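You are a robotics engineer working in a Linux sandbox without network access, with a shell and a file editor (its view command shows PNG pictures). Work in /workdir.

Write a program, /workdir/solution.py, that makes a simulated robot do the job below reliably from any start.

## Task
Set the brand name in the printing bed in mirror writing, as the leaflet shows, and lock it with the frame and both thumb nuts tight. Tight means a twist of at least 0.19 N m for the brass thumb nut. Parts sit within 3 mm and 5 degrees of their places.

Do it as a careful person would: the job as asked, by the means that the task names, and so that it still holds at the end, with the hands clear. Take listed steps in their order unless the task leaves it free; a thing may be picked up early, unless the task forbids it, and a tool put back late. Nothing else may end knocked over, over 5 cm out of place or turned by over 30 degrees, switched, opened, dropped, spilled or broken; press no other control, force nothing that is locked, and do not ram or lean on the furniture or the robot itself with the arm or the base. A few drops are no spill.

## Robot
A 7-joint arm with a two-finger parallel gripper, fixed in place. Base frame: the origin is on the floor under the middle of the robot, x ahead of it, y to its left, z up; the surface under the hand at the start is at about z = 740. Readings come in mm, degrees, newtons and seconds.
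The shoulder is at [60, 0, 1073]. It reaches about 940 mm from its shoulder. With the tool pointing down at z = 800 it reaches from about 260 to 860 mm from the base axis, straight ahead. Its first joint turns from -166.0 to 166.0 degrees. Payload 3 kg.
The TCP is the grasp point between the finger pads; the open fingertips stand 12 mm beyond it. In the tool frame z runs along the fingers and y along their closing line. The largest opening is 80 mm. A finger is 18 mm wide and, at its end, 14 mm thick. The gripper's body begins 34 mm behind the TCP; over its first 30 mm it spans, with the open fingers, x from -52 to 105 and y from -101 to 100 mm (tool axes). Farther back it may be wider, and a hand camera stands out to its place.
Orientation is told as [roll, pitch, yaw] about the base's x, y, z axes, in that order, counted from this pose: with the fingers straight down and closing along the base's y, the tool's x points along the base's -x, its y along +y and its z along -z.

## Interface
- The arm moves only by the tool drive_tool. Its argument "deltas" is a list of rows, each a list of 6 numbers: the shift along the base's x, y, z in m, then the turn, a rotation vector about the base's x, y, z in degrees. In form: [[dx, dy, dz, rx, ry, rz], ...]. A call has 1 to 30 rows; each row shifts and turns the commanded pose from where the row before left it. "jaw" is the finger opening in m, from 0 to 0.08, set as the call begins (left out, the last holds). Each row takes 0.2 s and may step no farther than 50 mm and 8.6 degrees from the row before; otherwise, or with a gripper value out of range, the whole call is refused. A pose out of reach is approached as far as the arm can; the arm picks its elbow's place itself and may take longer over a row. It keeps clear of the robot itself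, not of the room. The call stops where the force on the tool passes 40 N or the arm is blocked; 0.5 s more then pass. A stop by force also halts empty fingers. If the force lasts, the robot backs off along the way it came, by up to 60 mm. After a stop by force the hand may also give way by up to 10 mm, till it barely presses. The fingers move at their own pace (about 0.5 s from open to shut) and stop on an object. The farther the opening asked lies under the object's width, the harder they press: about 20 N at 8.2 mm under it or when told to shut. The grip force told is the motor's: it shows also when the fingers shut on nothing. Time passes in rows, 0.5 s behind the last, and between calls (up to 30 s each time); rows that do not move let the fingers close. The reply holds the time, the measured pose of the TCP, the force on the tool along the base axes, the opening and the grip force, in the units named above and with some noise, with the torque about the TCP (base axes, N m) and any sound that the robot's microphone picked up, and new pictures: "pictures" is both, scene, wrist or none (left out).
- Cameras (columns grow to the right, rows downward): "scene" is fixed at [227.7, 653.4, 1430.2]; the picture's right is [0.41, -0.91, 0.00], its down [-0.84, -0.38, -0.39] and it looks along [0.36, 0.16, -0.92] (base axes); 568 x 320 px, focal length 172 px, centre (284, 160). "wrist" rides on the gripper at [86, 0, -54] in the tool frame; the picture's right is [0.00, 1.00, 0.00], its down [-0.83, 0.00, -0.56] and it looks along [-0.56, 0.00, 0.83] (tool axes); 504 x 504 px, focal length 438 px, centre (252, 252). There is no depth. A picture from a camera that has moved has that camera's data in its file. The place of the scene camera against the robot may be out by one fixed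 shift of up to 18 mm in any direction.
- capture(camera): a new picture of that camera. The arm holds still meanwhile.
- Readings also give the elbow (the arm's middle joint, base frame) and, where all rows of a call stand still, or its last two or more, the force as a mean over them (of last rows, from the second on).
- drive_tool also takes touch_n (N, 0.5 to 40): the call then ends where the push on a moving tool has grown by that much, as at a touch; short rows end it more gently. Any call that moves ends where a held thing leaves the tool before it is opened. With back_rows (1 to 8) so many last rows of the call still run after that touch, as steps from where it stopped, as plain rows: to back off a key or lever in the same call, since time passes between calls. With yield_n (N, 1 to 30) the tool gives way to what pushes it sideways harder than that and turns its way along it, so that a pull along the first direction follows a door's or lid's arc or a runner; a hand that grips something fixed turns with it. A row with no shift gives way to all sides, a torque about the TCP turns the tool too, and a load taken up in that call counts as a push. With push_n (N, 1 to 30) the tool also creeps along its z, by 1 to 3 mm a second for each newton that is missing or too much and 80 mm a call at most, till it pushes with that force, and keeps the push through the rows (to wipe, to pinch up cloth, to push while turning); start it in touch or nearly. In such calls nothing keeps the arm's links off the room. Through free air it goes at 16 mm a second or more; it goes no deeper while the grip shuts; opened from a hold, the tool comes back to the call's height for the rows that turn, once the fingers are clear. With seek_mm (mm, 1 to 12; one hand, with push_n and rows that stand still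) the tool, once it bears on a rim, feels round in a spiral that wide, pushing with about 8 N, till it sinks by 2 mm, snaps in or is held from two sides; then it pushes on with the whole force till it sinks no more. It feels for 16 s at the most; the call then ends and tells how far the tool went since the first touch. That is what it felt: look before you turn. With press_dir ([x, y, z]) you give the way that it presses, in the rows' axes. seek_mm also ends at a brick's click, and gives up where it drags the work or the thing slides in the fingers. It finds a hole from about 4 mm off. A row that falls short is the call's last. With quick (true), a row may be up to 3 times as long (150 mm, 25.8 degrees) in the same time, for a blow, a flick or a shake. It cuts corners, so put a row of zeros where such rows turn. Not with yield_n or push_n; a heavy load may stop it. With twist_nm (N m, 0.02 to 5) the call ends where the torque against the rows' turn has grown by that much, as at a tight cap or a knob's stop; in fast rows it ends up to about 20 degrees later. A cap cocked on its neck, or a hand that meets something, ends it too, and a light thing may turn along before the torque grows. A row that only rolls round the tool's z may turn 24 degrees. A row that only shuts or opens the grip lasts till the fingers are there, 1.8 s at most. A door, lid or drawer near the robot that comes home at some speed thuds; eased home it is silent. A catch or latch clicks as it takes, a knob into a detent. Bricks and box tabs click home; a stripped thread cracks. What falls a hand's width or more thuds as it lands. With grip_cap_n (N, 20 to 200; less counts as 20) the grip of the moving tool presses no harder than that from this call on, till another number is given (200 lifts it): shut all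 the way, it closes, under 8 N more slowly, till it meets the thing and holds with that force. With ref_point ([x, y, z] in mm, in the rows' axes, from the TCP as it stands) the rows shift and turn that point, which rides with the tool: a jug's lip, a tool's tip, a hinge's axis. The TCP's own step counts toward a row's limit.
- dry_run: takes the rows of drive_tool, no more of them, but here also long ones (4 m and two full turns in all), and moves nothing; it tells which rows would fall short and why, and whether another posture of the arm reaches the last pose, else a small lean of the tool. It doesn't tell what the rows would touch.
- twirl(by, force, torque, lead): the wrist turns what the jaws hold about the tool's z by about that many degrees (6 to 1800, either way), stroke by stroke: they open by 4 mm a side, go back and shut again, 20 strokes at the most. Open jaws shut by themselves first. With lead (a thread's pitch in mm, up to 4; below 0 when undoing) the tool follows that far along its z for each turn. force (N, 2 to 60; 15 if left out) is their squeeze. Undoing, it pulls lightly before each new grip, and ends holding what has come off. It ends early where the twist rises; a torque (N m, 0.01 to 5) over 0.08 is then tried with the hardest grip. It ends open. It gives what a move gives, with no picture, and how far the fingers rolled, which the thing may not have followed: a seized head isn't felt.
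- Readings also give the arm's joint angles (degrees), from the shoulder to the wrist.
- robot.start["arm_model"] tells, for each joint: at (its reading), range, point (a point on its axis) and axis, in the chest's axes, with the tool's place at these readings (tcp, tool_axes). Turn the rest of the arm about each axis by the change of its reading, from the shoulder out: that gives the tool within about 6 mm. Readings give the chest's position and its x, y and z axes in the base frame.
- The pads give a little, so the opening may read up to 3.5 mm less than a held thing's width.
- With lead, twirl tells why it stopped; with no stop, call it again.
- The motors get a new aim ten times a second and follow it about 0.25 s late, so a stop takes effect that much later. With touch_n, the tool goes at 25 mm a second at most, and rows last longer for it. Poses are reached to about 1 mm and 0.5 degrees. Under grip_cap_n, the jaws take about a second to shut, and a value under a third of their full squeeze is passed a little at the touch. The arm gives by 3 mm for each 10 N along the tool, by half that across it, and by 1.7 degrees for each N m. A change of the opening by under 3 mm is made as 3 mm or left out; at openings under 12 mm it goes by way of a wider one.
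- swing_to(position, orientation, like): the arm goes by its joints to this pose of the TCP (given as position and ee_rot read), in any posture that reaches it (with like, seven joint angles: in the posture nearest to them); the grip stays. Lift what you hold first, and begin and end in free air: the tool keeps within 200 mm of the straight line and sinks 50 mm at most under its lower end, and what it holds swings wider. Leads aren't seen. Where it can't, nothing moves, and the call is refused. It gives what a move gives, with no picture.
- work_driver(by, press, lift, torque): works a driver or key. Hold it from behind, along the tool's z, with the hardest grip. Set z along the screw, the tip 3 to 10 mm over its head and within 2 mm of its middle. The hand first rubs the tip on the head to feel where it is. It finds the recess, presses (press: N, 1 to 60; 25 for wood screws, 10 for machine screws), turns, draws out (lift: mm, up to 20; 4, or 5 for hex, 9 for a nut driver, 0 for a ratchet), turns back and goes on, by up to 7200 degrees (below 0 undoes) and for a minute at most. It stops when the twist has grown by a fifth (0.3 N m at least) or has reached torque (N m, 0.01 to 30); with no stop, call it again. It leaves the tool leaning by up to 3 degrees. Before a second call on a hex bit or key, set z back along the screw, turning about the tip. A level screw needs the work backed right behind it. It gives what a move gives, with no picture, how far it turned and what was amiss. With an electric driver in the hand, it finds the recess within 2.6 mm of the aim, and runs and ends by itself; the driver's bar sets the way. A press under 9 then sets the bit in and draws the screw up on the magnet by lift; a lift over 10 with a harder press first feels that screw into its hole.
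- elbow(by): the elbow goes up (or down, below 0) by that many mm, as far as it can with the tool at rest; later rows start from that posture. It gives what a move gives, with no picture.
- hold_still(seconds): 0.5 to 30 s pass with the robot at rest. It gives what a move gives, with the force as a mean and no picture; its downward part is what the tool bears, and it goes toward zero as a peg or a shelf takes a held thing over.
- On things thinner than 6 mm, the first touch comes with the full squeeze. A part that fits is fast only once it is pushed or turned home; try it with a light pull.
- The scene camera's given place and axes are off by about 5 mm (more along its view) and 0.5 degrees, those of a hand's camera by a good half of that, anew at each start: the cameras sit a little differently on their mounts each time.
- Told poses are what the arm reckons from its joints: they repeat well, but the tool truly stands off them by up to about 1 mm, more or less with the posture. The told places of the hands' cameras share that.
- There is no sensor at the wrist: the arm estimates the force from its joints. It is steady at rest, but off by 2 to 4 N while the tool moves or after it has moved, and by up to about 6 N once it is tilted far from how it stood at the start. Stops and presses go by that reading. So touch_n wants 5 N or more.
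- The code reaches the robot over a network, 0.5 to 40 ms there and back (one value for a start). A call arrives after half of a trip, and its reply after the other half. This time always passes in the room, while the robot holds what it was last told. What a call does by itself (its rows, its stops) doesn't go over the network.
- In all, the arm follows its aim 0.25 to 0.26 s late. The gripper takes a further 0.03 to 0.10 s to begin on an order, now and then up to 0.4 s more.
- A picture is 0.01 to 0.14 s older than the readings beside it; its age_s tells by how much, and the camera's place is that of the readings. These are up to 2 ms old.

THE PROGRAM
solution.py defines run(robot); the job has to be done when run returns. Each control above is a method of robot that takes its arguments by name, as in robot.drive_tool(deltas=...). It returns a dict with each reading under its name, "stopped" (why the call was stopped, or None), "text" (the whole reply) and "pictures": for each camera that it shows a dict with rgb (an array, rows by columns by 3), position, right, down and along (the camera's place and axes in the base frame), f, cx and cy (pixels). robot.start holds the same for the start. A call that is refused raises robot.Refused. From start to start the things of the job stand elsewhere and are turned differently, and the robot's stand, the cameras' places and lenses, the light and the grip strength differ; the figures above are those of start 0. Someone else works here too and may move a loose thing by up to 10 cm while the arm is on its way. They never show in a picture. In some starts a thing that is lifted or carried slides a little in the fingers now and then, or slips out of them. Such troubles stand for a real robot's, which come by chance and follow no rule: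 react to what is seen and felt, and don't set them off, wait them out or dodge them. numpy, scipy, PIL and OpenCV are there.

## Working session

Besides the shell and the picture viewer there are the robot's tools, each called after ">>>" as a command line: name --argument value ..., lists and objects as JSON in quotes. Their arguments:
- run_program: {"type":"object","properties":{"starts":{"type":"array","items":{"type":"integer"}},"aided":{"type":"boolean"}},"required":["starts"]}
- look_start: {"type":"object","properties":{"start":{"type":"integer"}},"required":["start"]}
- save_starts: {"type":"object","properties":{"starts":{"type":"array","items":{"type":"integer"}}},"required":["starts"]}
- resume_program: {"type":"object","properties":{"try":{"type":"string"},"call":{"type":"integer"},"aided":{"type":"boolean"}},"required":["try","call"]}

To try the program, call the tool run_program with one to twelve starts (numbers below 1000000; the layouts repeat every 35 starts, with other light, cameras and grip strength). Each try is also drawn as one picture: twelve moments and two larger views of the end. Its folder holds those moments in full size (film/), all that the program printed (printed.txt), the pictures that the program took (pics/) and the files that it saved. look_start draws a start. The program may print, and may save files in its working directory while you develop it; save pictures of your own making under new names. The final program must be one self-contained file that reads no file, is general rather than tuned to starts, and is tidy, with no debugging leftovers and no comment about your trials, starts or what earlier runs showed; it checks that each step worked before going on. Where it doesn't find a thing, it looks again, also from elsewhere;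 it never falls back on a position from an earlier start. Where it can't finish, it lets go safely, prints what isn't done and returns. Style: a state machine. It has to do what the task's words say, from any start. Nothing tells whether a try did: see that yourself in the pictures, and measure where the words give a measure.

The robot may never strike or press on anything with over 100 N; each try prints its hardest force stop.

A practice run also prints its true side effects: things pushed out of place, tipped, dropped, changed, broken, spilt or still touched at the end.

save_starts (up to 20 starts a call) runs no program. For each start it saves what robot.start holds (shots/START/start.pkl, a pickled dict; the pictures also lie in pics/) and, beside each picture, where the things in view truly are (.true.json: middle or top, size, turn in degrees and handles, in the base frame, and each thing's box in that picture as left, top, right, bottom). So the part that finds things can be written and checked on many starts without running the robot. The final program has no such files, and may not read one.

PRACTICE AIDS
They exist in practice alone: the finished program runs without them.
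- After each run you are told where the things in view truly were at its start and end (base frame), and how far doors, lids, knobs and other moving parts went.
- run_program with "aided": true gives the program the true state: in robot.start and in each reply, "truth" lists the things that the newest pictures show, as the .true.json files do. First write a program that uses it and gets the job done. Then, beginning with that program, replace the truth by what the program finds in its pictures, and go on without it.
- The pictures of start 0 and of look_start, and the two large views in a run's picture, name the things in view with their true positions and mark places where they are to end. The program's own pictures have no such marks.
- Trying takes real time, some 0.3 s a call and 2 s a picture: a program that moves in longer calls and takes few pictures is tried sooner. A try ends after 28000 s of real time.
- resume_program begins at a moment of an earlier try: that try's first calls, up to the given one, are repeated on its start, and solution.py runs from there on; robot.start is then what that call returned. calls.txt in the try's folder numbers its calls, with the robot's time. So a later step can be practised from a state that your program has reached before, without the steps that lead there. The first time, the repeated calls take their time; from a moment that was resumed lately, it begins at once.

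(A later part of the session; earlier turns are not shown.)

```bash
cd /workdir && ls runs/020_* runs/019_*; tail -70 runs/020_*/solution.py; cut -c1-200 runs/020_*/say.txt | head -120
```

```text
runs/019_start11:
cal.pkl
calls.txt
film
film.png
log.pkl
pics
printed.txt
say.txt
solution.py
states.pkl

runs/020_start0:
calls.txt
film
film.png
log.pkl
pics
printed.txt
say.txt
solution.py
states.pkl
    r=_fh(view,shape,guess,*a); _LAST[:]=[r]; return r
_rb=Job.refit_bed
def _refit_bed(self,view):
    old=self.scene.bed; r=_rb(self,view); say('    bed change',_p(inv(old)@r),'m%.2f s%.2f'%_LF[0][1:]); return r
Job.refit_bed=_refit_bed
_ss=Job.seen_seated
def _seen(self,view,name):
    r=_ss(self,view,name); f=_LF[0]
    if r is None or name==self.part: say('    seated',name,'NO' if r is None else 'ok',_p(inv(self.scene.bed@self.scene.seated[name])@f.pose),'m%.2f'%f.matched)
    return r
Job.seen_seated=_seen
_LF=[None]; _fit=fit
def fit(*a,**k):
    r=_LF[0]=_fit(*a,**k); return r
_tw0=Arm.twist
def _twist(self,*a):
    r=_tw0(self,*a); say('    twist %.2f'%r,[x[2]['moment'][2] for x in ROBOT.log[-8:]],self.reading['grip_force']); return r
Arm.twist=_twist
_jg=Arm.jiggle
def _jig(self,*a):
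    say('    jiggle'); return _jg(self,*a)
Arm.jiggle=_jig
_run=globals().get('run')
def run(robot):
    global ROBOT
    ROBOT=r=_Logged(robot); t=_time.time()
    try: (globals().get('experiment') or _run)(r)
    except Exception: say(_tb.format_exc()); raise
    finally:
        _pickle.dump(r.log,open('log.pkl','wb')); print('real',round(_time.time()-t),'cpu',round(_time.process_time()),'calls',len(r.log))
        _pickle.dump(_STATES,open('states.pkl','wb'))
        if 'JOB' in globals(): _pickle.dump((JOB.scene.table,JOB.scene.bed,JOB.scene.leaflet,JOB.camera.mount),open('cal.pkl','wb'))

def experiment(robot):
    import base64,zlib
    job_vars,grasp,scene_vars,told,mount,arm_vars=_pickle.loads(zlib.decompress(base64.b64decode(b'eJztnXdAVNe2/6kK9oJoNBrbCBoVC4iocZYaZXCkSlPQAaVJkTYwDCDIDDCDYMdeUCxYUCQYu6KiYscWsSSiiR0UO1j5HcXjHdac5S+/3Ptefnlv5g9u9uds1llrnbW/Z+9Fbma63oIPN7Q+fUynZZpmNJjsHTxlUoS32NcnU5mhF+YdIc7MMPSbEhEp7jg1ivlnvQDfYJ/MDOOpUSFh0t6iyaERvr1DooLFU7wjIrylmRmNRBG+k0OnRoojoiaLM+dnZuh/mpmZUX+qT+2U+ZlCrZTMEdqTMhWZTpmmQm2hnlAvNTPAIEPfRywN8/34Szp+AzPTlLXXdTO0h2Ta2dmNrmE+n34ItcSZk9JGTC+u7uTVafAxfrDtpq0fZJV8u9Lhlc/mpBZO19qy5dbaF/xTRvt0YuSVhXsdjV4fYeblH2kmMx4s5D9dtDu+Q8Bq/pKc7HNvvP34r21ki6MepfBNHm18lVhTyR/+qFnfQudeB7W++nnCz2TcyNAXR0zxjczMaDg5NDjYd7J4ChM8E+2I0KipYt8IJpiPadW2zRRqZ2gP+/TT6dPPMZ9+2nz6OeLTT/tPP50zhToZ+n4R3iG+zDhAV6gdlcLkgbnPFP8AceZsxrY4IjRqUrBvZkYncYBvx4/PqKPJl0dk0lHiHTnVRNzRj/HAJzPKNKB+QIOPGQ9oVDffRkwGMyIbJrQddIxv/G1SRjqTKRzjZ85n5309I1paNZ8+lZ/n9YQ/k0FrsKodCrWU4k/Z0hd7fwwvQD+jXiRTj94fsxhgNMLg06yuCshM/ZgQ3UlMjX4tuDtO0/pvX3eXv6HNNrFi2d0vzkeX7Jl/PDgacmt54e3P89jrO04N2DnBPVHNeTY4t5sbxs1k3PgzwWXUD/b19gv2FX/V05L9ZeNySu7zTz/1DF7d4xL/W5f8ienyW4WZrQIsFrWQwZQxSeflFrcLd/2UMLvxjSv8fMWcPjNi7hQOMW7SN0RPDnltLV6v5zvziwbdOTnk53J+kzsXF3fRucnPT/jJb8foP+mpfnBoaKQv8wAyGkR+XMI+nxb819xmfx0bTCs5otCZnQT4Nuw/dWy3d3KzDVGEW0/4zuMNqo90+XNuRzI14vtJrpjKCejwV9z1nH34pemvTqS7/zc3av/X9E+5G/DdX/Ew/IcGpWtWWf/3eNjxr3j4XUq5466VA/57POz0VzzstqsD42MFH1v8L/Gw81/xMNDv48fs4H+Lh13+iodbrW/FGq2E/x4Pu/4JDwvrexr177Z+9T72d1+aMqvZZczBz3wIO++/xEPeX8mh08c6fDD2IPed/8MedvsrOWQ//1YOp2MtIDzU/ZqHOp9m3uRvGuN+P3ZHeV0PwAs+cz477//Nw8F/ysOoDD3vCF9v9Reh7a56Qp1Pjg6fHqSl9d7q6rUWNsEwblyC/rwBMnhs1OT+SKdwGDIv6anNWTlcWPL6m4RFcfBiUuj8CdoSONx8Weagowmw51JU0Jk+sTDlm2nTmowPg1ZeKw43TZWB/3mtIzHbwyC5155WEwpkMGr7ji4bmbFxskfWNXcZ/Bg8KLBl03BIdox5ZsLMjx9+ZtG2a3Ew+XbS3NVzpRD7xuFGW4t4gMS9lkMqpDDut3pDhczYt+eH0ZaWUnBbMCP559nxM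LzY8ul5Zr5dmHYbQYtYOJPavVOSlQLs/J4f06mWQkDblN1+3RWgPe23PPsBCqh4F93x27JpoB3jWr8Xwzt17e1478A0cJM1fVO5JhA8to6YdupRPBy4aH/gh85BULFm5r0XmxLhx53bpllcC4FXN9udLzoeD5sNng6Tu08FxWXfwY9SEsGr1YeAoLxA+DUhJzSt1zTYDt72h42DIPBi95cDghLBbnRWxbY7IRCTn1iUZDANsqN0Lta3nQr16unYmI1KBB2jYa/fj3aFCfdv75LqpcGCOR2TewV5Qe8B5i8sVynBfKm7f9/TzpB5z9ModLISPHPco2e5icDXIte+V40CzFsNS50MbnDnoCTG860Sqr8bFvfypgjWT1ht7rJRCX7L3F8sPOQC3x6svOg4Xgk91rs/MJ00EX7z/GbOaAMlTIk5M2x+QRwUlJ+3WdQsCgIlq+9vXRIPIWZ6E4dLIqAiceXlbimxEKI7olVNjhgeJURMGx4UBybWUd03NYmAG+vliQnH48C/4yTzdpfE8FJQvqkoOR52v4mMPFAQAd5bnY1aLI2FTgMv1siCxBDjsI/v5hoHkS3uDO0mjICOmeLqoGw3kG+ZWrBzejLkvox/tfSQCMqSqiyd5svhQ7hC1+TpWHg+oucbjxo5zLg4W9u1mSfYt/k54VVzOdzjtxkaJnKHCZUHL3cOSoa7Nle3LdQTgT6sM7q3QQ5H2n9v8/1WZziTktC++IEcikwq9jqO9YCoy5M80k3k0Ou8bUz/w5Ewx+7N+hN7o2HF6Oj8+90iIUr/gkNEoBQMm7o3eTc0CubWWxd3r7kEpMrp1vlrxBC9P5435yBTf1aD/Fptj4Rya1nLAW+iIf73tKJ6FpHQrtHo2/o9pdBD8uO73/pEQXlNz/tjHSTg3jFzXEm+GNodebGri0wKG9cfnvHLBAmYaM2cUTVLDNqPbSeXz4wGJ69ucyY+Doeijen1Bq2Ihu0/pcxPOsn83lPjMvszUVDW4rsl97tHQP7196cfj5bA2c1yzwuOYni9q0WnC6uiYfN2swPy7yPg1I1jgrEzosFjYryv50wxtNx3ffmAm1Ew0N+0uLF/BIwf1a2fYN4kWDT5isuwtqlw8d0dl8tlXmDiAzFGUxTA36c4ENbFD57+XFph55MKuyKsf/8Q5gNJO/hNOxcowGC7ZdyJwEnQZ97JlfkDU4E3+1Ijl/reMMvCzmwts4d/1H1J/WdvfWHG7RMWhbJUaKA/YMm0xT5wX2F7LD9TAdOSV6THnkoCq1zn9ZesYqAk+rcuFyyTYN7o5gF3dsXC8/T5FcXhMniYHhiquBgDIxMuJn93IwlG9DDpu9gpDk7mt+Y1OZAEoVodIx5FxoDMZvKMoSOTwOPVyOWnE2IBdjdO9fCRQaebFoNXNZZCtcO48vTyJGh82cM3sU0cNOtqYdX2fCAcORXZLBeS644NUmrHT0PqXmfHzPXSB2O2bu6RBA8exy9+eFNcdxwWXTt+hq4/+9f1Fskj9cyjJWB4Mk0UuTAFYvvcGnYjSgK7WpsHBjFjWZs7m47eE4O3U/boKJ9keHhk+v1QZtxs1RiXEGbcftXrhvYffKHv1X3emyADHlf3Uax57ws3u/kHZzPj98cHjou45QVp3r+MyW2SDmc7hV06dtMLBuYluq1lxhr91+i/Rv81+q/Rf43+a/Rfo/8a/dfov0b/Nfqv0X+N/mv0X6P/Gv3X6L9G/zX6r9F/jf5r9F+j/xr91+i/Rv81+q/Rf43+a/Rfo/8a/dfov0b/Nfqv0X+N/mv0X6P/Gv3X6L9G/zX6r9F/jf5r9F+j/xr91+i/Rv81+q/Rf43+a/RfXf/bd5gSW6btClXNBpzbop8GSSbHiszHeEHD8/3v8Ncr4Uao7vKkBc6Ql58cX83of9Gqbhsb9hRBUbhs7gw9JVQslHewqXaFoQE+D7TeK6H/5fA/alYz16X6pyu2KmHL/fZQnu4CVQYFC4QeSnhh0kg/22IixLd1jrFs/Pfr/33pNwdep7nB1n7x/maxyZCwqlFpepEIKoyGhUfOkcMQG+8LNvfGQsAfF/zNqph6DHUuv97RE9YfXRQe2VgOXf2i2vvYuMPvF6KPVjLrYfj2bZJOjP7vEo9qWbBODjEW+/tuX+8My+VnjlbeksNCeXV6uLcHRPBWtCzorNH/b64n8houmwSXx7Qo72yUChM6Z7S5eNEL3B48dRjsrYC5zV0Hx5v4wdgxM/X2eqfCL+6Tev/o5QOX7gcHXtyqANuTx15uCJ8EyT1dXgT2SwXT/iMFFu+9YKNhnvXz4Qo4prWiYVtGn7R7nmusOz0VVk9pN3F9mg90M+zhnT7n79f/WDCw0T0cCOPPjhlkPii57lgnpXb8e0jd6+xY55+v/9OkHmv7D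Q2Gxk7p/q/MZdDw+8BjvDHhoNP8glG9M3J4VOBn+DwzDqwbvp3VmNH/QZ3XTKs5lAB905QPevaNBcn1rvXjncPgdFG9bvnJjN6f2n3gwtYw2Cq3tjL4SQZDPNb36pEXBreFQ06muDH2hYPvTDcMh+KG0377lZn/aP6Ch4tK42B/q3XvRYye75P3yH7cNx6SFnTr2oTR/59atm4+ql88POI1G2XI6H+Sbu7x5Rnx8NO6ucE7/wP6L9BzeSvJCgSLVW69K1/EQ/w+bfc4iyB4GfJo/KNtiXCy04S5Ey+FgFl4tO4LRv8/XDV87B04FSqHNurzLDkROkTY9mu3JRDMTs6vmGs+DdbbGXa6YhIEb0fkLx8dngirZrsc12bqpfuynw4tZPTfNLj5zgOeU+Gl0blw+5Ea/f+79f/XhsnJa09GwrmSxb3PM/o/JVW3jWfvSBigZzgaGP3nb95gZmsdBdcaPt4c10ICp3mmRXqbxQAwsfgho/9arb0nh+6LhO9014gGMvo/Mq6b1dwhkXDv3Ic2V7+XwuQdKU3aWEVBd371r78z+r+hrfC21W4xPG3kvFD+/4H+/936+8D3Wi/e/kBIuJS9Tn9Yct2xYUrt+LeQutfZseE/X38Dlh0KCPohGN5c6hm6cKAMauaMyjnC6K+4+f0+vHNyeJpXc9huThzsPNa+XwM9CQyJvPPzhAMJsImf+bNJ/1ho0UZ5eTSjvzVtF8ytUsignfzaqAOM/i4bf8wRfpbB6EUPXX9lxnF3gq7uHy8DJ50fiu0Z/W3NW7GknlIGK4carim6GAdhWQVe1plSWL/Ro6Vl73jY0MH41pXHUvhlf1AXF2YcYO795KKVFG6YHph/XBkPWQVFYb6Z/77+avRPo39/p/7NDTN+0ZvRP++M8NbxfWKg+fNFLm2skoC3ddSp99ti4VaHGW6/MvrX5YY0J+N4DHivbrj7aFkS3Kux82hiEwdT462M7u1n9K7f8pAdgTFgfk9s4TUqCXoYfBtVFB0LB3pskWQy+tchee37YzpSSF5wf3HjR0nwaFxX/UtN/n39++6P3ddWd0mC9k/XBY++Iq47DoiuHZej6+X/uv5361/nd48vLmf2n5fuXs79aYAMZnWvd3wZo3/LnR5pZ5+VQ6r34hpjZv/Z+bdQfbGuBHQb50zwYfaf+duX5zkx+tfMKu30fkb/Vi/UeeyaKgO3azP2tGP2m0+qfpiyqUAGW9/WHPZhxu+PaleZjJPBy+Xa+YcZ/Rtj8kNEHDP/u8fLjZ9cjoND/c91PTRfCn6zV+rZMftP0atR7QIY/du/rWXjRcw4dt7ZAZMZ/dNzavX2RXo8tHEZ2avB/wD9a9DO7uDyvDjoahpyzrppFIzgPQwLyYoHr7dxhyZJI0A+ptvIg7JYSOhyouGobDHscz38ck5EHOx5VfrOq1EEVLfLvjflaByELj61s91FMbh0XWizKi0eWqW3vzbr5wgIt40Nnrk4Fk7MN3n+jZ8YzrpMPVvkycxPlbaaKdDon1vabs9yJwm862/paL9IDJ2GdG+1LjkaAn2D2lm8Cgfr8lWXe8yLhs5D5rT3viCG5iubzb5dFAVzQo7cG9U3AgbzFpzsARKoNFwyucN4MfywyjbHd1E0SGYbGvr1j4DvFfE/BiZGQ6sWz8z6LBBDLx2LTusuR8GKRZN+kUyN+Lf159N/NPf7JPj0H8dl9ld1xsz+6tP4Obr+/F/X/279sQ489WibeTAklsi78i1lMPbS3aY/CcJhVXGP5RsY/dE93jt7x4w4aDtzS0hHLQn0u2c2uNnuBPCc9tbzee9YkHn4dHpnHwah78WiVEZPjLs1/U2yiTnvOr5+c5LRnxC9EPcUZsxbnJUkYPRHq6S1kbZ+OCyr6NJ+JjPf9cz7Ff5nmfU3Ym+Q2xwpPFi0YdwfpvHQrKIo++ZDKUB0vV+eMOO5Mc22XbeQwiXInxMsZ86pnb655zPnn68/f/f67xs54FXIzkiY9+bah7XHomH41YL+B0wjYa1jRpRBjBTaDIhptsciCsabScYcbSWB7stf2jZg9oHBqaZFpsXM/vjJymFRmyLharTomYO+BFZ4CO/vsIiECb/Ul3ky74v9BTc9DplGwerNb/nhzhJI6TBTR3e7GHgN1pbEK6WQCzGeCg8JvOo0YGTxEjFUWt55NEIZDeVGXddYvQkHx00t/QcuiwaRIuz0qMtiyFw9vfpFcRQ4x07ssXtABCw1leU5CSQw+Jm+7x5PMWg5XF8aw8xf/6OzfJRlBMC89nt0GXtr3aDCirG/fnf0uu7Xo6DpplkNjkVq1n9k0ELtD8z5a0CHJt80NZfBWsu9i64Kw0EyM3iZ5Wk53EzvFLhpQRxEvH0U15xZ/ydnNtdOOZwAL65umj6pTyy8L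bv8yo3Zfxi/mfftdbkM1rxr3HUjc95qn//9M/N8GTSwM8huyOw/DgdVpfzkKoOfAvklnsz+40TnOR6NkmVwwX1FP5MrcXD23Pq3/sx6jo26JIrpFw+/Db2yvl25FG4dO/vbNWbcbXvoWeMBUkj7Q79hz5nxYN55tfTkf2D9F0aVvRZ+cAHrTn8Y76uXBqv3lHdb7u4FXkaDnJ9uV0Luh3Fva446w7WmLiNcmPVv9sHRviJGBM91cqfPaK4EU+vGfUZXuYJu0cU5Y2qUcGXNxtaDdolgbYTNNa99SjA+p+j74YALLMwfuf8Os/6P9ez6zePEiWDpvbfemzZKuP1G/u3LTW4ww6Xv8TGyZGg6IGfbsksiyFSuNnRfKIf0dXf8gmvGwrsfp7qP1kqGHTcN3rbo7gn1Ym4scTGSg9aD0LcVAe5g/L5R+NXgZHhhvff8GmMR1L911OvUZjmsn39+pM9+Z0irsNEufSiHpc++/bZdkAfEntN5erz737/+x31I5w+7FAiFzxulmEJy3bFBSu34RUjd6+zY4J+//hau0T9lMCIYkvWV7fsz+//edoUBd+3CgXellWkb5v2bkV7V8hWz/rxurdzbXofZ59Q3b+1elADZqXvO3esbC4Lvj5dUuYbBtqXdLM+lMO/v4vqG7vlhUNZlw8zOzPt37Q+n4pcz482nU9uucpfBtqsNdrxrGA5XXQzCnzHzG2jlHitj1l/1nd3dp8yTgvHy8hp+/3hwrt53ufEjKfi3yItMZsYVNrFPDAZKIWLr49zbzPqz8Zy2Ysu8f/76y33aPfZ6USS8Tj/t7lkYDRtm13vyulckzE/mzRkYKoVVV2Qr7IZFQcu1PbRimf3v8mhRyxBm/7tludzS9bAUro90cR28IxJ87pfvuf0+GmIHX2+5dHAkmJrW672tjxTO9twq3do/ChK0Rk/ScZRASGdzy8bM/nc4+PxyRq6pf4PlK0NLBwXD4v3pBmuZ/WdJ/aXPdjDvn8DsdluNSuTQpaWVvN6sONgdWF3WTVsCj0/rHnDclwAe5m2+N2DeP1rzExc2GhsGL/XawxNmP7k2R7o7dUsYLM0tzbHYLoPRv7/wXcSMs99k9S5g9p9PXj1WNjcIB0H2+IXVzHydrrcrNp+Pg3eBsU0//v1lw8AbTbv1jAfrPZU3HjDvH7vIcfsGMGM31+kVt5n3zzPF2LJtqfGQve7l3tD/wN9femy/4TK1pytc3XZhTIVeGvSZ+fLnKZO9wHLU2IMDc5RwSH+ofOMxZ9i4JdD43SQlVAeNXtLEm9H3EeVpAn0lZLSt2t63ixuc7Nd1hf87JXwouNCo2TkRjDqiHbY/Twldg11/D97vAkvN9vlJxithoX6/QcLAiWB8aInVGWb/qam//931t/TDFk/PAa5Q0vebNVKtNLBuUdCvwN8LrrV9l9E9WwlXbQquDjvrDHs2ftdp5UQlnA4N+l3oL4Kj83Qa2mkx5yPrR721ernByImeu+5WKUFwvdv8w1dE4PN4l2TfJiV0mP9s850jLtDn8qQBDV2VoOzWs9mGsIlg71f48qaBEgrWOO03qQiENikbI1oOSa471kupHTeaWvc6O9bT1N8/vf78+z3OERm7QopkzfrxjP7d8Wk46ISbF3i+vH/7W+b8nbrSuVP6Vmfwc2yzI57RvwcW0x7ttxbBDyUTXgxlzt/DVlzrXb+xG3T9Ic7vxFslVE7s8egh8/7fb9act5U5f3sbDtvQb50L6Ld+ElU+TglNT83xM3acCCsNU83PNdLU3//2+nuRvtTY18MVoq0nD+mmnQZd62VvHJngBc8W/Tp3NlN/d0cvvi/TdoG7tzv9dpbRv0GnhvE2ZotgksWyfgOZ+lMOOpRz1MkNXhm4fXhQrYRrW5t4L9DxgsjL90tOMfUX+/qA9I9qF/Bd3yprHqN/679tlynYPBF+j8wJEzP157xFu031jUA4lPljcofByXXHuim14w8hda+zY11N/f3T6884UVow6EQg+OcGzXJg9KXOmNGXT+MHIXWvs+P/AfqTfnzWmM2FIvBOCts9bpsCjL9zrtjcxxdeRgT10XFVwJNJHXrs8ZsIE4bfdX3TWAE2Fe08+if7wNP+t85kF6TCygf7DDM8vMBt0cqBXTYo4MCSG8qX232gxvOH/IETFbA6xPBpt4kiGOtudLlIn7Hnt74q3sAH3rYvsLu6NxWsNnhcOjgsGA7E261LtZJBQOOexy8w5++w+vzcLufl8K55+zdP58VB7tnXwsn1JCAQtnO/fTABmt2+Nm6FRSxsX/vmTShz/r694nX+U6UM5MX2Q29uC4MqNyODITtk8GubPjl6zPk7vpH9nN0eMtg8OOWhmDl/zzk25a5umgx2/1FUan85DkIc1pZmL5SCst437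Q72iYfMI1fllk+lcMvttfw2M17Ryz6z3xApbIu1K3ZOj4ejq5OheOE/v/469E1J1omUwJSH5av6z0qBkXszJYnMWNn4ew9fZhya9jbH8Y4Y3o164nrJIxkWtmy47Cwzbhdo1ryeZzLk5i76vaTSFyK0ZmxNHZAB1Qd3HD/xxBfmdjkRsIsZ201I7j71khfoT5jlY6KXDkvD1zQN+MULuk4/02EcMx4SEfutvVUwLO3UYXX4YBksfLduaerocJj6dN+YNhfl4JpdktFgdhzM3v780owGEjjrO3DJA0Z/LJ379rxiFQvzs908+juFQdHznt5/zJDBy0k9pKtzwyDg8fwTvXfJ4MYiXs+TzHju/BFOuRNkMMy92mZg/XCwnLVpTxUzf/Ooab+5X4iDD7FtXp9aKoUm9R3eHmP0ZnTY3ROTXkqharBwayUzXrZn5PUJIIVx79qfnqCIh3t5LXNfLP33n3/Wvmg/C+a85zOosd/k4cl1xw1SasfMea/OdXbc4N9//rXftjk5OEr88WtX1b+ta6CeULf227rAV0trevaTt5Jcj4PXVy+fEG+WVvtNYD8qoA53I3giwXMIXkLwKsSDx9fy+gTHfrIc+8ly7CfLsZ8sx36ynPLzuxnc3BrxnuNqeZmSm+N4WY7jZTmOl+U4XpbjeFmO42U5jpflOF6WU/GGIl7hVst3Krk5zg/LcX5YjvPDcpwfluP8sBznh+U4PyzH+WE5zg/LcX5YjvOT68qdH5bj/LAc54flauvalVjXrsQ6deWOl+U4XpbjeFmO4w124Y6X5ThelqvpgwuhDy6EPrgQ692FWO8uxHp34Y6X5Tjens7c8bJcTR+cCX1wJvTBmdAHZ0IfnAkdcCZ0wJnQAWdCB5wJHXAidMCJ0AEnQgecCB1wInTAidABJ0IHnAgdcCJ0wInQASdiXTgS69qRWNeOxLp2JNa1I/G+diTe146EDjgSOuBI6IAjsS4ciHXtQKxrB2JdOxDr2oF47zsQ730HQgccCB1wUItXa+Stqkp3OzX/63AzgrsRPJHgOQQvIXgV4leE6vZnHK4syx9ayyUKxK1quT3BqflZmJvXchOCq9k3J+ybf91+Xjo3LyV4DcFNMri5/8x/caOUssLJZupxqXJ7gksInkVwRTo3zyN4KcFrMOcR/vMI/3mE/zzC/89cRNxXLS4eERePiIunHpdpg8LEYmN1/1W5hOAiwo6C4HkEV/UTHKvfD75bqGZHlava2dvBoFnOCFBb16q8iuCquqTK+TO5uT/BZxN8J8HLCF5/Fjc3Q9xkFHe8LMfxshzHy/LWM7k5zgPLcR5YjvPAcpwHluM8sBzngeVUHtwInkjwKoJ/NxvlXwBq+q/KcwiuVocCog4FRB0KuJ8Ly9XqU0DUp4CoTwHxXIREXQmJuhIS9SAk7murNn/6hKZ6yvlugNd7HZ6H+EV37vksp+aXIt5yPGAdq8NV7XD1eTKJPg/mOYjjvg3mZgTH98V9G8yp+5YQvApx3IfBHPuP+zCYY/9xHwZz7D/uw2BO+c+uL5bjvgrmOF7cV8Ecx4v7KpjjeHFfBXMcL+6rYE7Fa4047p9gjuPFfRLM1daFK7EuXLnjxX0VzHG8uK+COY4X908wx88d908wV1unLsS6c+GOC/dPMMdx4f7Jlzp35o4L90kwV1u/ztxxsVxtPTpzx4X7IZjjuHA/5EvdOnHHhfsemKutUyfuuHDfA3O1derEnQfc98BcbZ06cecB9z2+1LMjsU4dufOA+x6Yq61TR+54cd8Dc7V16sgdL+57fKlnB27/cX8Dc7V158AdF+5vYK62Th2448L9DcxV4qrTT1CJi7PvgbkZwd0InkjwHIKXELwKcbbvgf1kOfaT5dhP3D/BXNVP1b4Kew7FXELwLMw/91VMCK5m34qwb0XYNyfsmxP2zQn75l+3z+4/MS8leA3B2fNCJu5vpHJz1bi4+jOYSwieRfBigovSubmC4HkELyV4DeY8Il4eES+PiJdHxPuZWxL3VYuXR8TLI+LlEfHy1OPl6vNgLiF4FsEtCfsigisInkdw1bhU+z8igisIrmpfta+iqj9c/SLMVXWeq1+EuT/BZxN8J8HLCM72STA3I7gb4mzfA+cB95cwx/nB/SXMW8/k5jhvuL+EOc4b7i9hjvOG+0uY47zh/hLmiVQ+CV5C8CqCs/2oL88R9aMwV6tnAfdzxP0ozNXqXMD9HHE/CnO1+hcQ9S8g6lxA1LmAyL+QqFshUbdCom6FRN0KiboVEnUrJOK1JfJmq2aHsz+GeR7ibL9LRHBsB/fNMC9FHPfNMMf2cT8Nc2x/rAe3fZarzufqz9wm+jOYuxE8keA5BC9BHP/7J5hjP3FfBXPsJ+6rYI79xH0VzKsQx30SzHFcu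E+COfaf5dh/3D/BHPuP+yeYs+ua5bhPgjmOC/dJMMf+4z4J5th/3CfBHPvP9gdmK7k59h/3QzBXq3Mnos6duP3H/Q3Msf+4j4G52npx5PYf9zcwV1svjtzx4v4G5mrrxZGoNwdu/3G/AnO1deHA7SfuV2Cuti4c1Pzk7EtgXp+Yb0ZwN4InEjyH4CWIs/0B7CfuS2CO/cR9CcxV/VTtJ7DnQcztCS4heBbmn/sJ7Lkbc7X7WhH3tSLua/X1+xZjbk74Y074Y074Y074Y074Y/51f9h9AualBK9R4Vz9DcxV4+Lqb2AuIXgWwYsJLiL8VBA8j+ClVLyY84g88Ig88Ig88Ig88Ig88Ig88Ig88Ig88Ig88Ig88NTzoNpPUI2Xqx+CuYTgWQQvJrgl4Y+I4AqCq+ZBtb+h6j9XnwRzBcEp+6p55uqfYF5FcJX9AGf/BHN/gs8m+E6ClxGcPVdiboY47pNgXkJwnAfcJ8G89UxujvOD+ySY4/zgPgnmOD+4T4I5lR83gidS+SR4CcGr8PNC/RDM1epTwP28cD8Ec7W6FXA/L9wPwVytngVEPQuIehYQ9Swg6lnA/bxYjp8X7qt8yb+QqHMhUedCos4/88oMbq5W/0Ki/oVE/QuJfNoSz8VWzQ5nvwXzPMRxvwVzbAf3WzAvRRz3WzDH9nG/BXNsH/dbMMd2cB/mNjp3s/twcyV3HwDzRILnII7//QTMsX18Tsecsl+COP73EDDH98Xna8zxffH5muX4vIx5GcGxP/j8izn2B59/vzyXz+fK2Upujv3E52LM6xP21erHgagfB6J+HNTi4jz/Yl6fmG9GcDeCJxIc+4PPuZhjf/A5F3PsDz7nfuRc51zM7QkuIXgW5uici7nafa2I+1oR97X6+n2LMTcn/DEn/DEn/DEn/DEn/DH/uj+srmJeSvAaFc51zsVcNS6ucy7mEoJnEbyY4CLCTwXB8wheSsWLOY/IA4/IA4/IA4/IA4/IA4/IA4/IA4/IA4/IA4/IA089D6rnRNU8cJ1/MbcnuITgWQQvJrgl4aeI4AqCq+aH6/yLuYTgloQdEcEVBFf1h+tcjHkVwdl9MubsfhhzPsH9CT6b4DsJXkZw9nyBuRni+LyMeQnBcX7weRlznB98XsYc5weflzHH+cHnZcxxfvB5GXM3gidS+cT5R+dfzNXqUMCdf3z+xVytPgVEfQqI+hQQ9Skg6lNA1KeAqE8BUZ8C7vzj869aPnH+hUTdCom6RedczNXqVkjUrZCoWyFRt0KiboVE3QqJvNkSdWJLPF9bNT85z8ssx+dlzBUEp+yUIo7Py5hj+/i8jDm2j8/LmGM7+Lxsjs597H4+mThXYp6IOP57KObYDj4PYp6DOD7fYV5GcOwPPsdhruJPnXOTyn05z3GY1yfsuBEc35c9N+H74nMZ5mbYvo26Ha5zB+b2BJcQPIvgbB1iXkrwGoKz///uZOJ8gbk9wSUEzyK4KJ2bKwieR/BSgtdgziPi4hFx8Yi4eERcPCIuHhEXj4iLR8TFU4+La/+PuT3BJQTPIrglcV8RwRUEV42Xa5+PuSUxX0RwBcFV78u1n8e8hOBVBGf3UZiz+wHM+QT3J/hsgu8keBnB2f0A5maI430+5jg/eJ+POc4P3udjjvOD9/mY4/zgfT7mOD94n485lR83nE+0b8dcrd4ERL0JiHoTEPUmIOpNQNSbgKg3AVFvAqLeBES9CYh6E3DnE+/b1fKJ8y8k6lBI1CHat2OuVodCog6FRB0KiToUEnUoJOpQSNSh8Ot5yMF5syXqypaoB1u1uDj/XoZ5HuJ4n485Nb8UcbzPxxzbx/t8zLF9vM/HHNvH+3/MVd/XXPvVS0ruvzuwHO9LMS8jOLaP96tf7mvDbZ/lqva59pmYlxK8RoVz7fcwVxA8j+ClBFe7L9rXYS4huJqfPMJPHuEnj/CTp+4n1z4NcwnBLQk7IoIrCK7qP9e+C3MRwRUEp+yr5odrP4Z5CcGrCM7qOeZ8gvsTfDbBdxK8DHG8j8Icx4X3UZiz733M2fca5jgPeH+FOc4D3l9hjvOA91df8oP2RZirPXcB8dwFxHMXcOeH5Tg/eL+EuVqdCIg6ERB1IiDqRPD1/LDvfczNEP/y3sd1IiTqSkjUlZCoHyFRP0KifoRE/QiJ+hES9SPkzg/eF33Jjy1RJ7Zq/nDuWy4pufuWmCsIju3gfQvm2A7et2Beijjet2CO7eN9C+bUe5yd3zWN+z2OuYLganZ4hB0eYYf3dTulBK9R4VzvTcxFBFcQPI/gqv5wvU8xFxFcQXDV+3K9HzEvzuDm7LrGnE9wf4LPRvzL37nSuHkOwbH/+D2IOY4Lvwcxx/Hi9yDmOF78HvySBwF3vPi9hrna8xJwx4vfa5irPV8Bd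x7w+w5ztecuIJ674Ot52EnwMpxPIVEPQqIehMTzFRLPV0g8XyHxfIVEXLbE87Il8mZL5M1WzT7n+RrzPMTx+whzPJ99j1gSXERwbB+/pzAvJXgN4vj9hTm+L35/fcmPJ5E3T7X5nO8dMfHeERPvC8xV7ajqc1OCWxJc1Q6XbmNeSXC2/lnO6lVWBjfH9rF+Yo7tY33DHN8X6xXmanEJvn5fPo5XyO0Py9XyICTyICTyIFTzh3MdYa5AHNc/VSdHUP4lGdw8C3E2P3g+fi6YF2P7Qu75OG8M//htK1FqX7Ii1BPqffqOlRHTFZXN3+69ML5w9Tuf9OToh/wn2S27Pn5/i3/xuO67NQUuB9/c9drwtqaSb1gy7Pn8NqP473dX/9I8SsTXctI59uLok8LMBYPOhpwZy9/4eM3oZ8zvVTc4+6M8+mEh3HoZv3SUsNYR8vOE/9HBr/n30z2x8OiysYV2uTq9bgc85Bs2nvLuYfPf+YMjZ5s+LnY+aJOyIvYD45/xzbt2mVMd+ZvtlWsXJQznn2xccGeL4dvCtjOHeBXndyoceLxXejnzeyXfWC+6E/Cw0OiO05N12n/Ov2mZphm63lNC1L+tRsVRra750uxDOwq/79tLPressvDK1oTn5S4/Fp45zXzM48FRcnbZxLJK/sGs0vPHmHmpC+K3+MXF8z9dz5RCqyHZJ70XxxfW3rjjkOY5v9w+zQTm9/GzUvmnHM0wiAwIjQr24fpiHaFuyidH29T+gh0sXfLxs7vw0w2OzKn9Yh69yDDvqZkBlgFGIwz4j/YHzY9LhcxUxkJGQ3FoaLAo2Heqvzjg84R7Tp4ur8qmfJ7QSBIxJVIsCvXzi/QVf55xV2/n2JYfXFgTEaHBwaKQKT4+wb6fJ3zyZfqog7UTGnyaEOE91b/udXGtgShxZu//AyT/lCI=')))
    now=robot.start; robot.start=_pickle.loads(base64.b64decode(b'gASVeRAAAAAAAAB9lCiMB3N0b3BwZWSUTowEdGV4dJRYUQEAAHQ6IDAuMApwb3NpdGlvbjogWzE5Mi44LCA0MjUuNiwgMTA3OC41XQplZV9yb3Q6IFswLjAsIC0wLjEsIDAuMV0KZm9yY2U6IFswLjAsIDAuMCwgMC4wXQptb21lbnQ6IFswLjAsIDAuMCwgMC4wXQpncmlwX3dpZHRoOiA4MC4wCmdyaXBfZm9yY2U6IDAuMApqb2ludCBhbmdsZXM6IFs3MS42LCAtMTcuOSwgMS4xLCAxMzYuOCwgMC4zLCA2MS4wLCA3Mi4zXQplbGJvdzogWzUzLjIsIC0xNi45LCAxMzk4LjhdCmNoZXN0IHBvc2l0aW9uOiBbMC4wLCAtMC4xLCAxMDczLjFdCmNoZXN0IGF4ZXM6IFtbMS4wLCAwLjAwMDIsIDAuMF0sIFstMC4wMDAyLCAxLjAsIDAuMF0sIFswLjAsIDAuMCwgMS4wXV2UjAF0lEcAAAAAAAAAAIwIcG9zaXRpb26UXZQoR0BoGZmZmZmaR0B6mZmZmZmaR0CQ2gAAAAAAZYwGZWVfcm90lF2UKEcAAAAAAAAAAEe/uZmZmZmZmkc/uZmZmZmZmmWMBWZvcmNllF2UKEcAAAAAAAAAAEcAAAAAAAAAAEcAAAAAAAAAAGWMBm1vbWVudJRdlChHAAAAAAAAAABHAAAAAAAAAABHAAAAAAAAAABljApncmlwX3dpZHRolEdAVAAAAAAAAIwKZ3JpcF9mb3JjZZRHAAAAAAAAAACMDGpvaW50IGFuZ2xlc5RdlChHQFHmZmZmZmZHwDHmZmZmZmZHP/GZmZmZmZpHQGEZmZmZmZpHP9MzMzMzMzNHQE6AAAAAAABHQFITMzMzMzNljAVlbGJvd5RdlChHQEqZmZmZmZpHwDDmZmZmZmZHQJXbMzMzMzNljA5jaGVzdCBwb3NpdGlvbpRdlChHAAAAAAAAAABHv7mZmZmZmZpHQJDEZmZmZmZljApjaGVzdCBheGVzlF2UKF2UKEc/8AAAAAAAAEc/Kjbi6xxDLUcAAAAAAAAAAGVdlChHvyo24uscQy1HP/AAAAAAAABHAAAAAAAAAABlXZQoRwAAAAAAAAAARwAAAAAAAAAARz/wAAAAAAAAZWWMBXRydXRolF2UKH2UKIwEbmFtZZSMDmxldHRlciBtIGJsb2NrlIwGY2VudHJllF2UKEdAY4AAAAAAAEdAhuAAAAAAAEdAh6AAAAAAAGWMBHNpemWUXZQoR0A+AAAAAAAAR0BGAAAAAAAAR0BAAAAAAAAAZYwDeWF3lEdAMwAAAAAAAIwEdGlsdJRLAIwKZm9vdF90b3BfepRdlChHQIcgAAAAAABHQIggAAAAAA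BldX2UKGgdjA5sZXR0ZXIgYSBibG9ja5RoH12UKEdAbIAAAAAAAEdAfjAAAAAAAEdAh6AAAAAAAGVoIV2UKEdAOgAAAAAAAEdARgAAAAAAAEdAQAAAAAAAAGVoI0fAGAAAAAAAAGgkSwBoJV2UKEdAhyAAAAAAAEdAiCAAAAAAAGV1fZQoaB2MDmxldHRlciByIGJsb2NrlGgfXZQoR0CB2AAAAAAAR0B5sAAAAAAAR0CHoAAAAAAAZWghXZQoR0A3AAAAAAAAR0BGAAAAAAAAR0BAAAAAAAAAZWgjR0A5AAAAAAAAaCRLAGglXZQoR0CHIAAAAAAAR0CIIAAAAAAAZXV9lChoHYwObGV0dGVyIGwgYmxvY2uUaB9dlChHQHuQAAAAAABHQHOAAAAAAABHQIegAAAAAABlaCFdlChHQDQAAAAAAABHQEYAAAAAAABHQEAAAAAAAABlaCNHwGQgAAAAAABoJEsAaCVdlChHQIcgAAAAAABHQIggAAAAAABldX2UKGgdjA5sZXR0ZXIgaSBibG9ja5RoH12UKEdAdpAAAAAAAEdAc2AAAAAAAEdAh6AAAAAAAGVoIV2UKEdAKgAAAAAAAEdARgAAAAAAAEdAQAAAAAAAAGVoI0dAZGAAAAAAAGgkSwBoJV2UKEdAhyAAAAAAAEdAiCAAAAAAAGV1fZQoaB2MDmxldHRlciBjIGJsb2NrlGgfXZQoR0BaAAAAAAAAR0CDwAAAAAAAR0CHoAAAAAAAZWghXZQoR0A2AAAAAAAAR0BGAAAAAAAAR0BAAAAAAAAAZWgjR8BggAAAAAAAaCRLAGglXZQoR0CHIAAAAAAAR0CIIAAAAAAAZXV9lChoHYwObGV0dGVyIG8gYmxvY2uUaB9dlChHQHQwAAAAAABHQHgwAAAAAABHQIegAAAAAABlaCFdlChHQDgAAAAAAABHQEYAAAAAAABHQEAAAAAAAABlaCNHQCoAAAAAAABoJEsAaCVdlChHQIcgAAAAAABHQIggAAAAAABldX2UKGgdjA5sZXR0ZXIgdCBibG9ja5RoH12UKEdAWsAAAAAAAEdAiIAAAAAAAEdAh6AAAAAAAGVoIV2UKEdANQAAAAAAAEdARgAAAAAAAEdAQAAAAAAAAGVoI0fAWoAAAAAAAGgkSwBoJV2UKEdAhyAAAAAAAEdAiCAAAAAAAGV1fZQoaB2MDWxvY2tpbmcgZnJhbWWUaB9dlChHQG/gAAAAAABHQIhIAAAAAABHQIcwAAAAAABlaCFdlChHQHJAAAAAAABHQEwAAAAAAABHQBQAAAAAAABlaCNHwEeAAAAAAABoJEsAaCVdlChHQIcgAAAAAABHQIdIAAAAAABldX2UKGgdjA9icmFzcyB0aHVtYiBudXSUaB9dlChHQGxgAAAAAABHQISgAAAAAABHQIdYAAAAAABlaCFdlChHQDkAAAAAAABHQDkAAAAAAABHQCwAAAAAAABlaCNHQDQAAAAAAABoJEsAaCVdlChHQIcgAAAAAABHQIeQAAAAAABldX2UKGgdjA9icmFzcyB0aHVtYiBudXSUaB9dlChHQIGIAAAAAABHQHWgAAAAAABHQIdYAAAAAABlaCFdlChHQDkAAAAAAABHQDkAAAAAAABHQCwAAAAAAABlaCNHwGGgAAAAAABoJEsAaCVdlChHQIcgAAAAAABHQIeQAAAAAABldX2UKGgdjAxwcmludGluZyBiZWSUaB9dlChHQHZwAAAAAABHQH9QAAAAAABHQIe4AAAAAABlaCFdlChHQHMAAAAAAABHQFIAAAAAAABHQEMAAAAAAABlaCNHwEaAAAAAAABoJEsAaCVdlChHQIcgAAAAAABHQIhQAAAAAABldX2UKGgdjApmcmFtZSByZXN0lGgfXZQoR0B7gAAAAAAAR0CCMAAAAAAAR0CHWAAAAAAAZWghXZQoR0BtQAAAAAAAR0BSAAAAAAAAR0AsAAAAAAAAZWgjR8BGgAAAAAAAaCRLAGglXZQoR0CHIAAAAAAAR0CHkAAAAAAAZXVljAhwaWN0dXJlc5R9lCiMBXNjZW5llH2UKIwIcG9zaXRpb26UjBZudW1weS5fY29yZS5tdWx0aWFycmF5lIwMX3JlY29uc3RydWN0lJOUjAVudW1weZSMB25kYXJyYXmUk5RLAIWUQwFilIeUUpQoSwFLA4WUaGuMBWR0eXBllJOUjAJmOJSJiIeUUpQoSwOMATyUTk5OSv////9K/////0sAdJRiiUMYZmZmZmZ2bEAzMzMzM2uEQM3MzMzMWJZAlHSUYowFcmlnaHSUaGpobUsAhZRob4eUUpQoSwFLA4WUaHeJQxiDUUmdgCbaP/fkYaHWNO2/AAAAAAAAAACUdJRijARkb3dulG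hqaG1LAIWUaG+HlFKUKEsBSwOFlGh3iUMYpSxDHOvi6r9uowG8BRLYv49TdCSX/9i/lHSUYowFYWxvbmeUaGpobUsAhZRob4eUUpQoSwFLA4WUaHeJQxg3iUFg5dDWP1mGONbFbcQ/vVKWIY517b+UdJRijAFmlEdAZXMzMzMzM4wCY3iUR0BxwAAAAAAAjAJjeZRHQGQAAAAAAACMBWFnZV9zlEc/up++dsi0OYwDcmdilE51jAV3cmlzdJR9lCiMCHBvc2l0aW9ulGhqaG1LAIWUaG+HlFKUKEsBSwOFlGh3iUMYmpmZmZl5WkBmZmZmZoZ6QJqZmZmZs5FAlHSUYowFcmlnaHSUaGpobUsAhZRob4eUUpQoSwFLA4WUaHeJQxhfB84ZUdprvwAAAAAAAPA/YTJVMCqpUz+UdJRijARkb3dulGhqaG1LAIWUaG+HlFKUKEsBSwOFlGh3iUMYO99PjZdu6j8VjErqBDRhP5kqGJXUCeI/lHSUYowFYWxvbmeUaGpobUsAhZRob4eUUpQoSwFLA4WUaHeJQxiZKhiV1AniP+CcEaW9wWc/O99PjZdu6r+UdJRiaJFHQHtYAAAAAACMAmN4lEdAb4AAAAAAAIwCY3mUR0BvgAAAAAAAjAVhZ2Vfc5RHP7tkWhysCDFolU51dYwJYXJtX21vZGVslH2UKIwCYXSUXZQoR0BR49cKPXCkR8Ax3Cj1wo9cRz/w9cKPXCj2R0BhGj1wo9cKRz/RR64UeuFIR0BOfCj1wo9cR0BSEzMzMzMzZYwFcmFuZ2WUXZQoXZQoR8BkgAAAAAAAR0BkgAAAAAAAZV2UKEfAWMAAAAAAAEdAWMAAAAAAAGVdlChHwGSAAAAAAABHQGSAAAAAAABlXZQoR0AYAAAAAAAAR0BlwAAAAAAAZV2UKEfAZIAAAAAAAEdAZIAAAAAAAGVdlChHwECAAAAAAABHQGZgAAAAAABlXZQoR8BqIAAAAAAAR0BdwAAAAAAAZWWMBXBvaW50lF2UKF2UKEdATgAAAAAAAEcAAAAAAAAAAEcAAAAAAAAAAGVdlChHQE4AAAAAAABHAAAAAAAAAABHAAAAAAAAAABlXZQoR0A9TMzMzMzNR8BW+ZmZmZmaR0ByzMzMzMzNZV2UKEdASlmZmZmZmkfAMQAAAAAAAEdAdGGZmZmZmmVdlChHQGTAAAAAAABHQHVYAAAAAABHQGqJmZmZmZplXZQoR0BkwAAAAAAAR0B1WAAAAAAAR0BqiZmZmZmaZV2UKEdAaBZmZmZmZkdAepZmZmZmZkdAWlmZmZmZmmVljARheGlzlF2UKF2UKEcAAAAAAAAAAEcAAAAAAAAAAEc/8AAAAAAAAGVdlChHv+5a7mMfiglHP9Q/5ckdFORHAAAAAAAAAABlXZQoR7+41P3ztkWiR7/Sn752yLQ5Rz/udSVGCqZMZV2UKEe/7ocrAgxJukc/0y5I6Kcd50e/d1jiGWUr1GVdlChHP9Dye7L+xW1HP+qvTw2ETQFHv97+xW1c+q1lXZQoR7/ugkC3gDRuRz/TULDye7L/R79Yk3S8an76ZV2UKEc/XX2/SH/Lkkc/Q6kqMFUyYUe/8AAAAAAAAGVljAZzbGlkZXOUXZQoiYmJiYmJiWWMA3RjcJRdlChHQGgczMzMzM1HQHqYAAAAAABHQBWZmZmZmZpljAl0b29sX2F4ZXOUXZQoXZQoR7/wAAAAAAAAR79i13MY/FBIR79dfb9If8uSZV2UKEe/YtdzGPxQSEc/8AAAAAAAAEc/Q6kqMFUyYWVdlChHP119v0h/y5JHP0OpKjBVMmFHv/AAAAAAAABlZXV1Lg=='))
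    job=Job(robot); robot.start=job.arm.reading=now
    vars(job).update(job_vars); job.grasp=grasp and Grasp(*grasp); vars(job.scene).update(scene_vars); vars(job.arm).update(arm_vars)
    job.camera.told_mount,job.camera.mount=told,mount
    globals().get('tweak',lambda j:0)(job)
    job.arm.reading=now; job.arm.aim=job.arm.hand; job.run(State.TIGHTEN)
def _nut(job):
    r=job.robot._r.capture(camera='wrist')
    b=[t['yaw'] for t in r['truth'] if 'bed' in t['name']]
    return [t['yaw'] for t in r['truth'] if 'nut' in t['name'] and t['centre'][2]>760],b
def _steps(job,steps):
    arm=job.arm
    for step in steps:
        arm.set_jaw(0.0); g=arm.reading; goal=arm.aim@pose(yaw=-step); arm.move(goal); r=arm.reading
        arm.aim=goal; arm.set_jaw(33); o=arm.reading; arm.aim=goal
        say('  step',step,'yaw %.1f %.1f'%(r['ee_rot'][2],o['ee_rot'][2]),'m',g['moment'][2],r['moment'][2],o['moment'][2],'d %.2f'%(r['moment'][2]-o['moment'][2]),'w',g['grip_width'],r['grip_width'],r['grip_force'],*_nut(job))
def tighten(job):
    arm=job.arm; z=job.scene.table+43; job.held=None
    h=job.scene.bed@pose(130,0,43)
    say(_nut(job))
    arm.move(pose(*h[:3,3],100))
    arm.twirl(by=1800,lead=1.0,torque=0.08); say(_nut(job))
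    arm.move(pose(*h[:3,3],160))
    _steps(job,[5]*26)
    for k in range(3):
        arm.move(pose(*h[:3,3],160)); arm.set_jaw(0.0); g=arm.aim
        arm.follow([g@pose(yaw=-7.5*k) for k in range(1,17)]); arm.set_jaw(33); say('37deg/s',_nut(job))
    for k in range(3):
        arm.move(pose(*h[:3,3],160)); arm.set_jaw(0.0); g=arm.aim
        arm.reading=job.robot.drive_tool(deltas=[[0,0,0,0,0,-22]]*6); arm.aim=arm.hand; arm.set_jaw(33); say('110deg/s',_nut(job),arm.reading['ee_rot'])
    for k in range(2):
        arm.move(pose(*h[:3,3],100)); arm.twirl(by=360,lead=1.0,torque=0.32); say(_nut(job))
    return State.DONE
Job.tighten=tighten
[0] ([48.0], [-45.0])
[2]     twirl [450.8, 410.0, 784.6] 37.8 {'stopped': 'the twist at the wrist rose to the torque asked for', 'fingers rolled': 2.0}
[2] ([37.0], [-45.0])
[6]   step 5 yaw 155.3 155.2 m -0.01 0.17 -0.05 d 0.22 w 24.4 24.4 19.6 [32.0] [-45.0]
[9]   step 5 yaw 150.3 150.2 m -0.06 0.12 -0.05 d 0.17 w 24.4 24.4 20.2 [27.0] [-45.0]
[12]   step 5 yaw 145.3 145.0 m -0.05 0.05 0.08 d -0.03 w 24.4 24.4 20.3 [25.0] [-45.0]
[15]   step 5 yaw 140.2 140.2 m 0.05 0.12 0.12 d 0.00 w 24.4 24.4 19.5 [25.0] [-45.0]
[18]   step 5 yaw 134.8 134.8 m 0.12 -0.18 -0.19 d 0.01 w 24.4 24.1 19.8 [25.0] [-45.0]
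[21]   step 5 yaw 130.4 129.9 m -0.2 0.11 0.09 d 0.02 w 23.9 23.7 19.7 [24.0] [-45.0]
[24]   step 5 yaw 125.4 124.9 m 0.12 0.23 -0.04 d 0.27 w 23.7 23.7 20.1 [21.0] [-45.0]
[27]   step 5 yaw 120.4 119.9 m -0.03 0.28 -0.01 d 0.29 w 23.7 23.7 20.1 [17.0] [-45.0]
[30]   step 5 yaw 115.4 114.9 m 0.04 0.23 0.12 d 0.11 w 23.7 24.1 19.9 [17.0] [-45.0]
[33]   step 5 yaw 110.3 109.8 m 0.11 0.2 0.01 d 0.19 w 24.1 24.4 20.6 [17.0] [-45.0]
[36]   step 5 yaw 105.1 105.1 m 0.01 0.03 -0.09 d 0.12 w 24.4 24.4 20.6 [17.0] [-45.0]
[39]   step 5 yaw 100.3 99.7 m -0.15 0.01 0.07 d -0.06 w 24.4 24.4 20.3 [16.0] [-45.0]
[42]   step 5 yaw 95.1 95.1 m 0.01 -0.09 -0.05 d -0.04 w 24.1 23.9 20.3 [17.0] [-45.0]
[45]   step 5 yaw 90.4 89.8 m -0.05 0.23 -0.07 d 0.30 w 23.9 23.7 20.1 [16.0] [-45.0]
[48]   step 5 yaw 85.2 85.2 m -0.15 0.17 -0.05 d 0.22 w 23.7 24.1 19.4 [16.0] [-45.0]
[51]   step 5 yaw 80.3 79.8 m -0.08 0.2 -0.11 d 0.31 w 24.1 24.4 20.2 [16.0] [-45.0]
[54]   step 5 yaw 75.1 75.1 m -0.13 0.1 -0.03 d 0.13 w 24.4 24.4 20.1 [16.0] [-45.0]
[57]   step 5 yaw 70.0 70.0 m -0.11 0.14 0.15 d -0.01 w 24.4 24.4 20.1 [16.0] [-45.0]
[60]   step 5 yaw 65.0 65.0 m -0.02 0.03 0.02 d 0.01 w 24.4 23.9 19.5 [16.0] [-45.0]
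[63]   step 5 yaw 60.2 60.0 m -0.05 0.08 -0.1 d 0.18 w 23.9 23.9 20.0 [16.0] [-45.0]
[66]   step 5 yaw 55.3 54.8 m 0.01 0.07 -0.08 d 0.15 w 23.7 24.1 20.0 [16.0] [-45.0]
[69]   step 5 yaw 50.3 49.8 m -0.11 0.18 -0.03 d 0.21 w 24.1 24.4 20.2 [16.0] [-45.0]
[72]   step 5 yaw 45.2 45.1 m -0.07 0.04 -0.04 d 0.08 w 24.4 24.4 19.7 [15.0] [-45.0]
[75]   step 5 yaw 40.2 40.1 m -0.08 0.01 -0.06 d 0.07 w 24.4 24.4 20.0 [15.0] [-45.0]
[78]   step 5 yaw 35.1 35.1 m -0.06 0.15 0.1 d 0.05 w 24.4 23.9 20.1 [15.0] [-45.0]
[81]   step 5 yaw 30.5 30.0 m 0.0 0.1 -0.06 d 0.16 w 23.9 23.9 20.0 [15.0] [-45.0]
[85] 37deg/s ([15.0], [-45.0])
[89] 37deg/s ([14.0], [-45.0])
[93] 37deg/s ([14.0], [-45.0])
[97] 110deg/s ([13.0], [-45.0]) [0.0, 0.1, 27.9]
[101] 110deg/s ([13.0], [-45.0]) [0.0, -0.2, 28.2]
[105] 110deg/s ([12.0], [-45.0]) [0.0, 0.0, 28.4]
[107]     twirl [451.2, 409.4, 783.2] 38.4 {'stopped': None, 'fingers rolled': 360.0}
[108] ([13.0], [-45.0])
[110]     twirl [449.3, 407.6, 784.3] 38.4 {'stopped': None, 'fingers rolled': 360.0}
[111] ([11.0], [-46.0])
```

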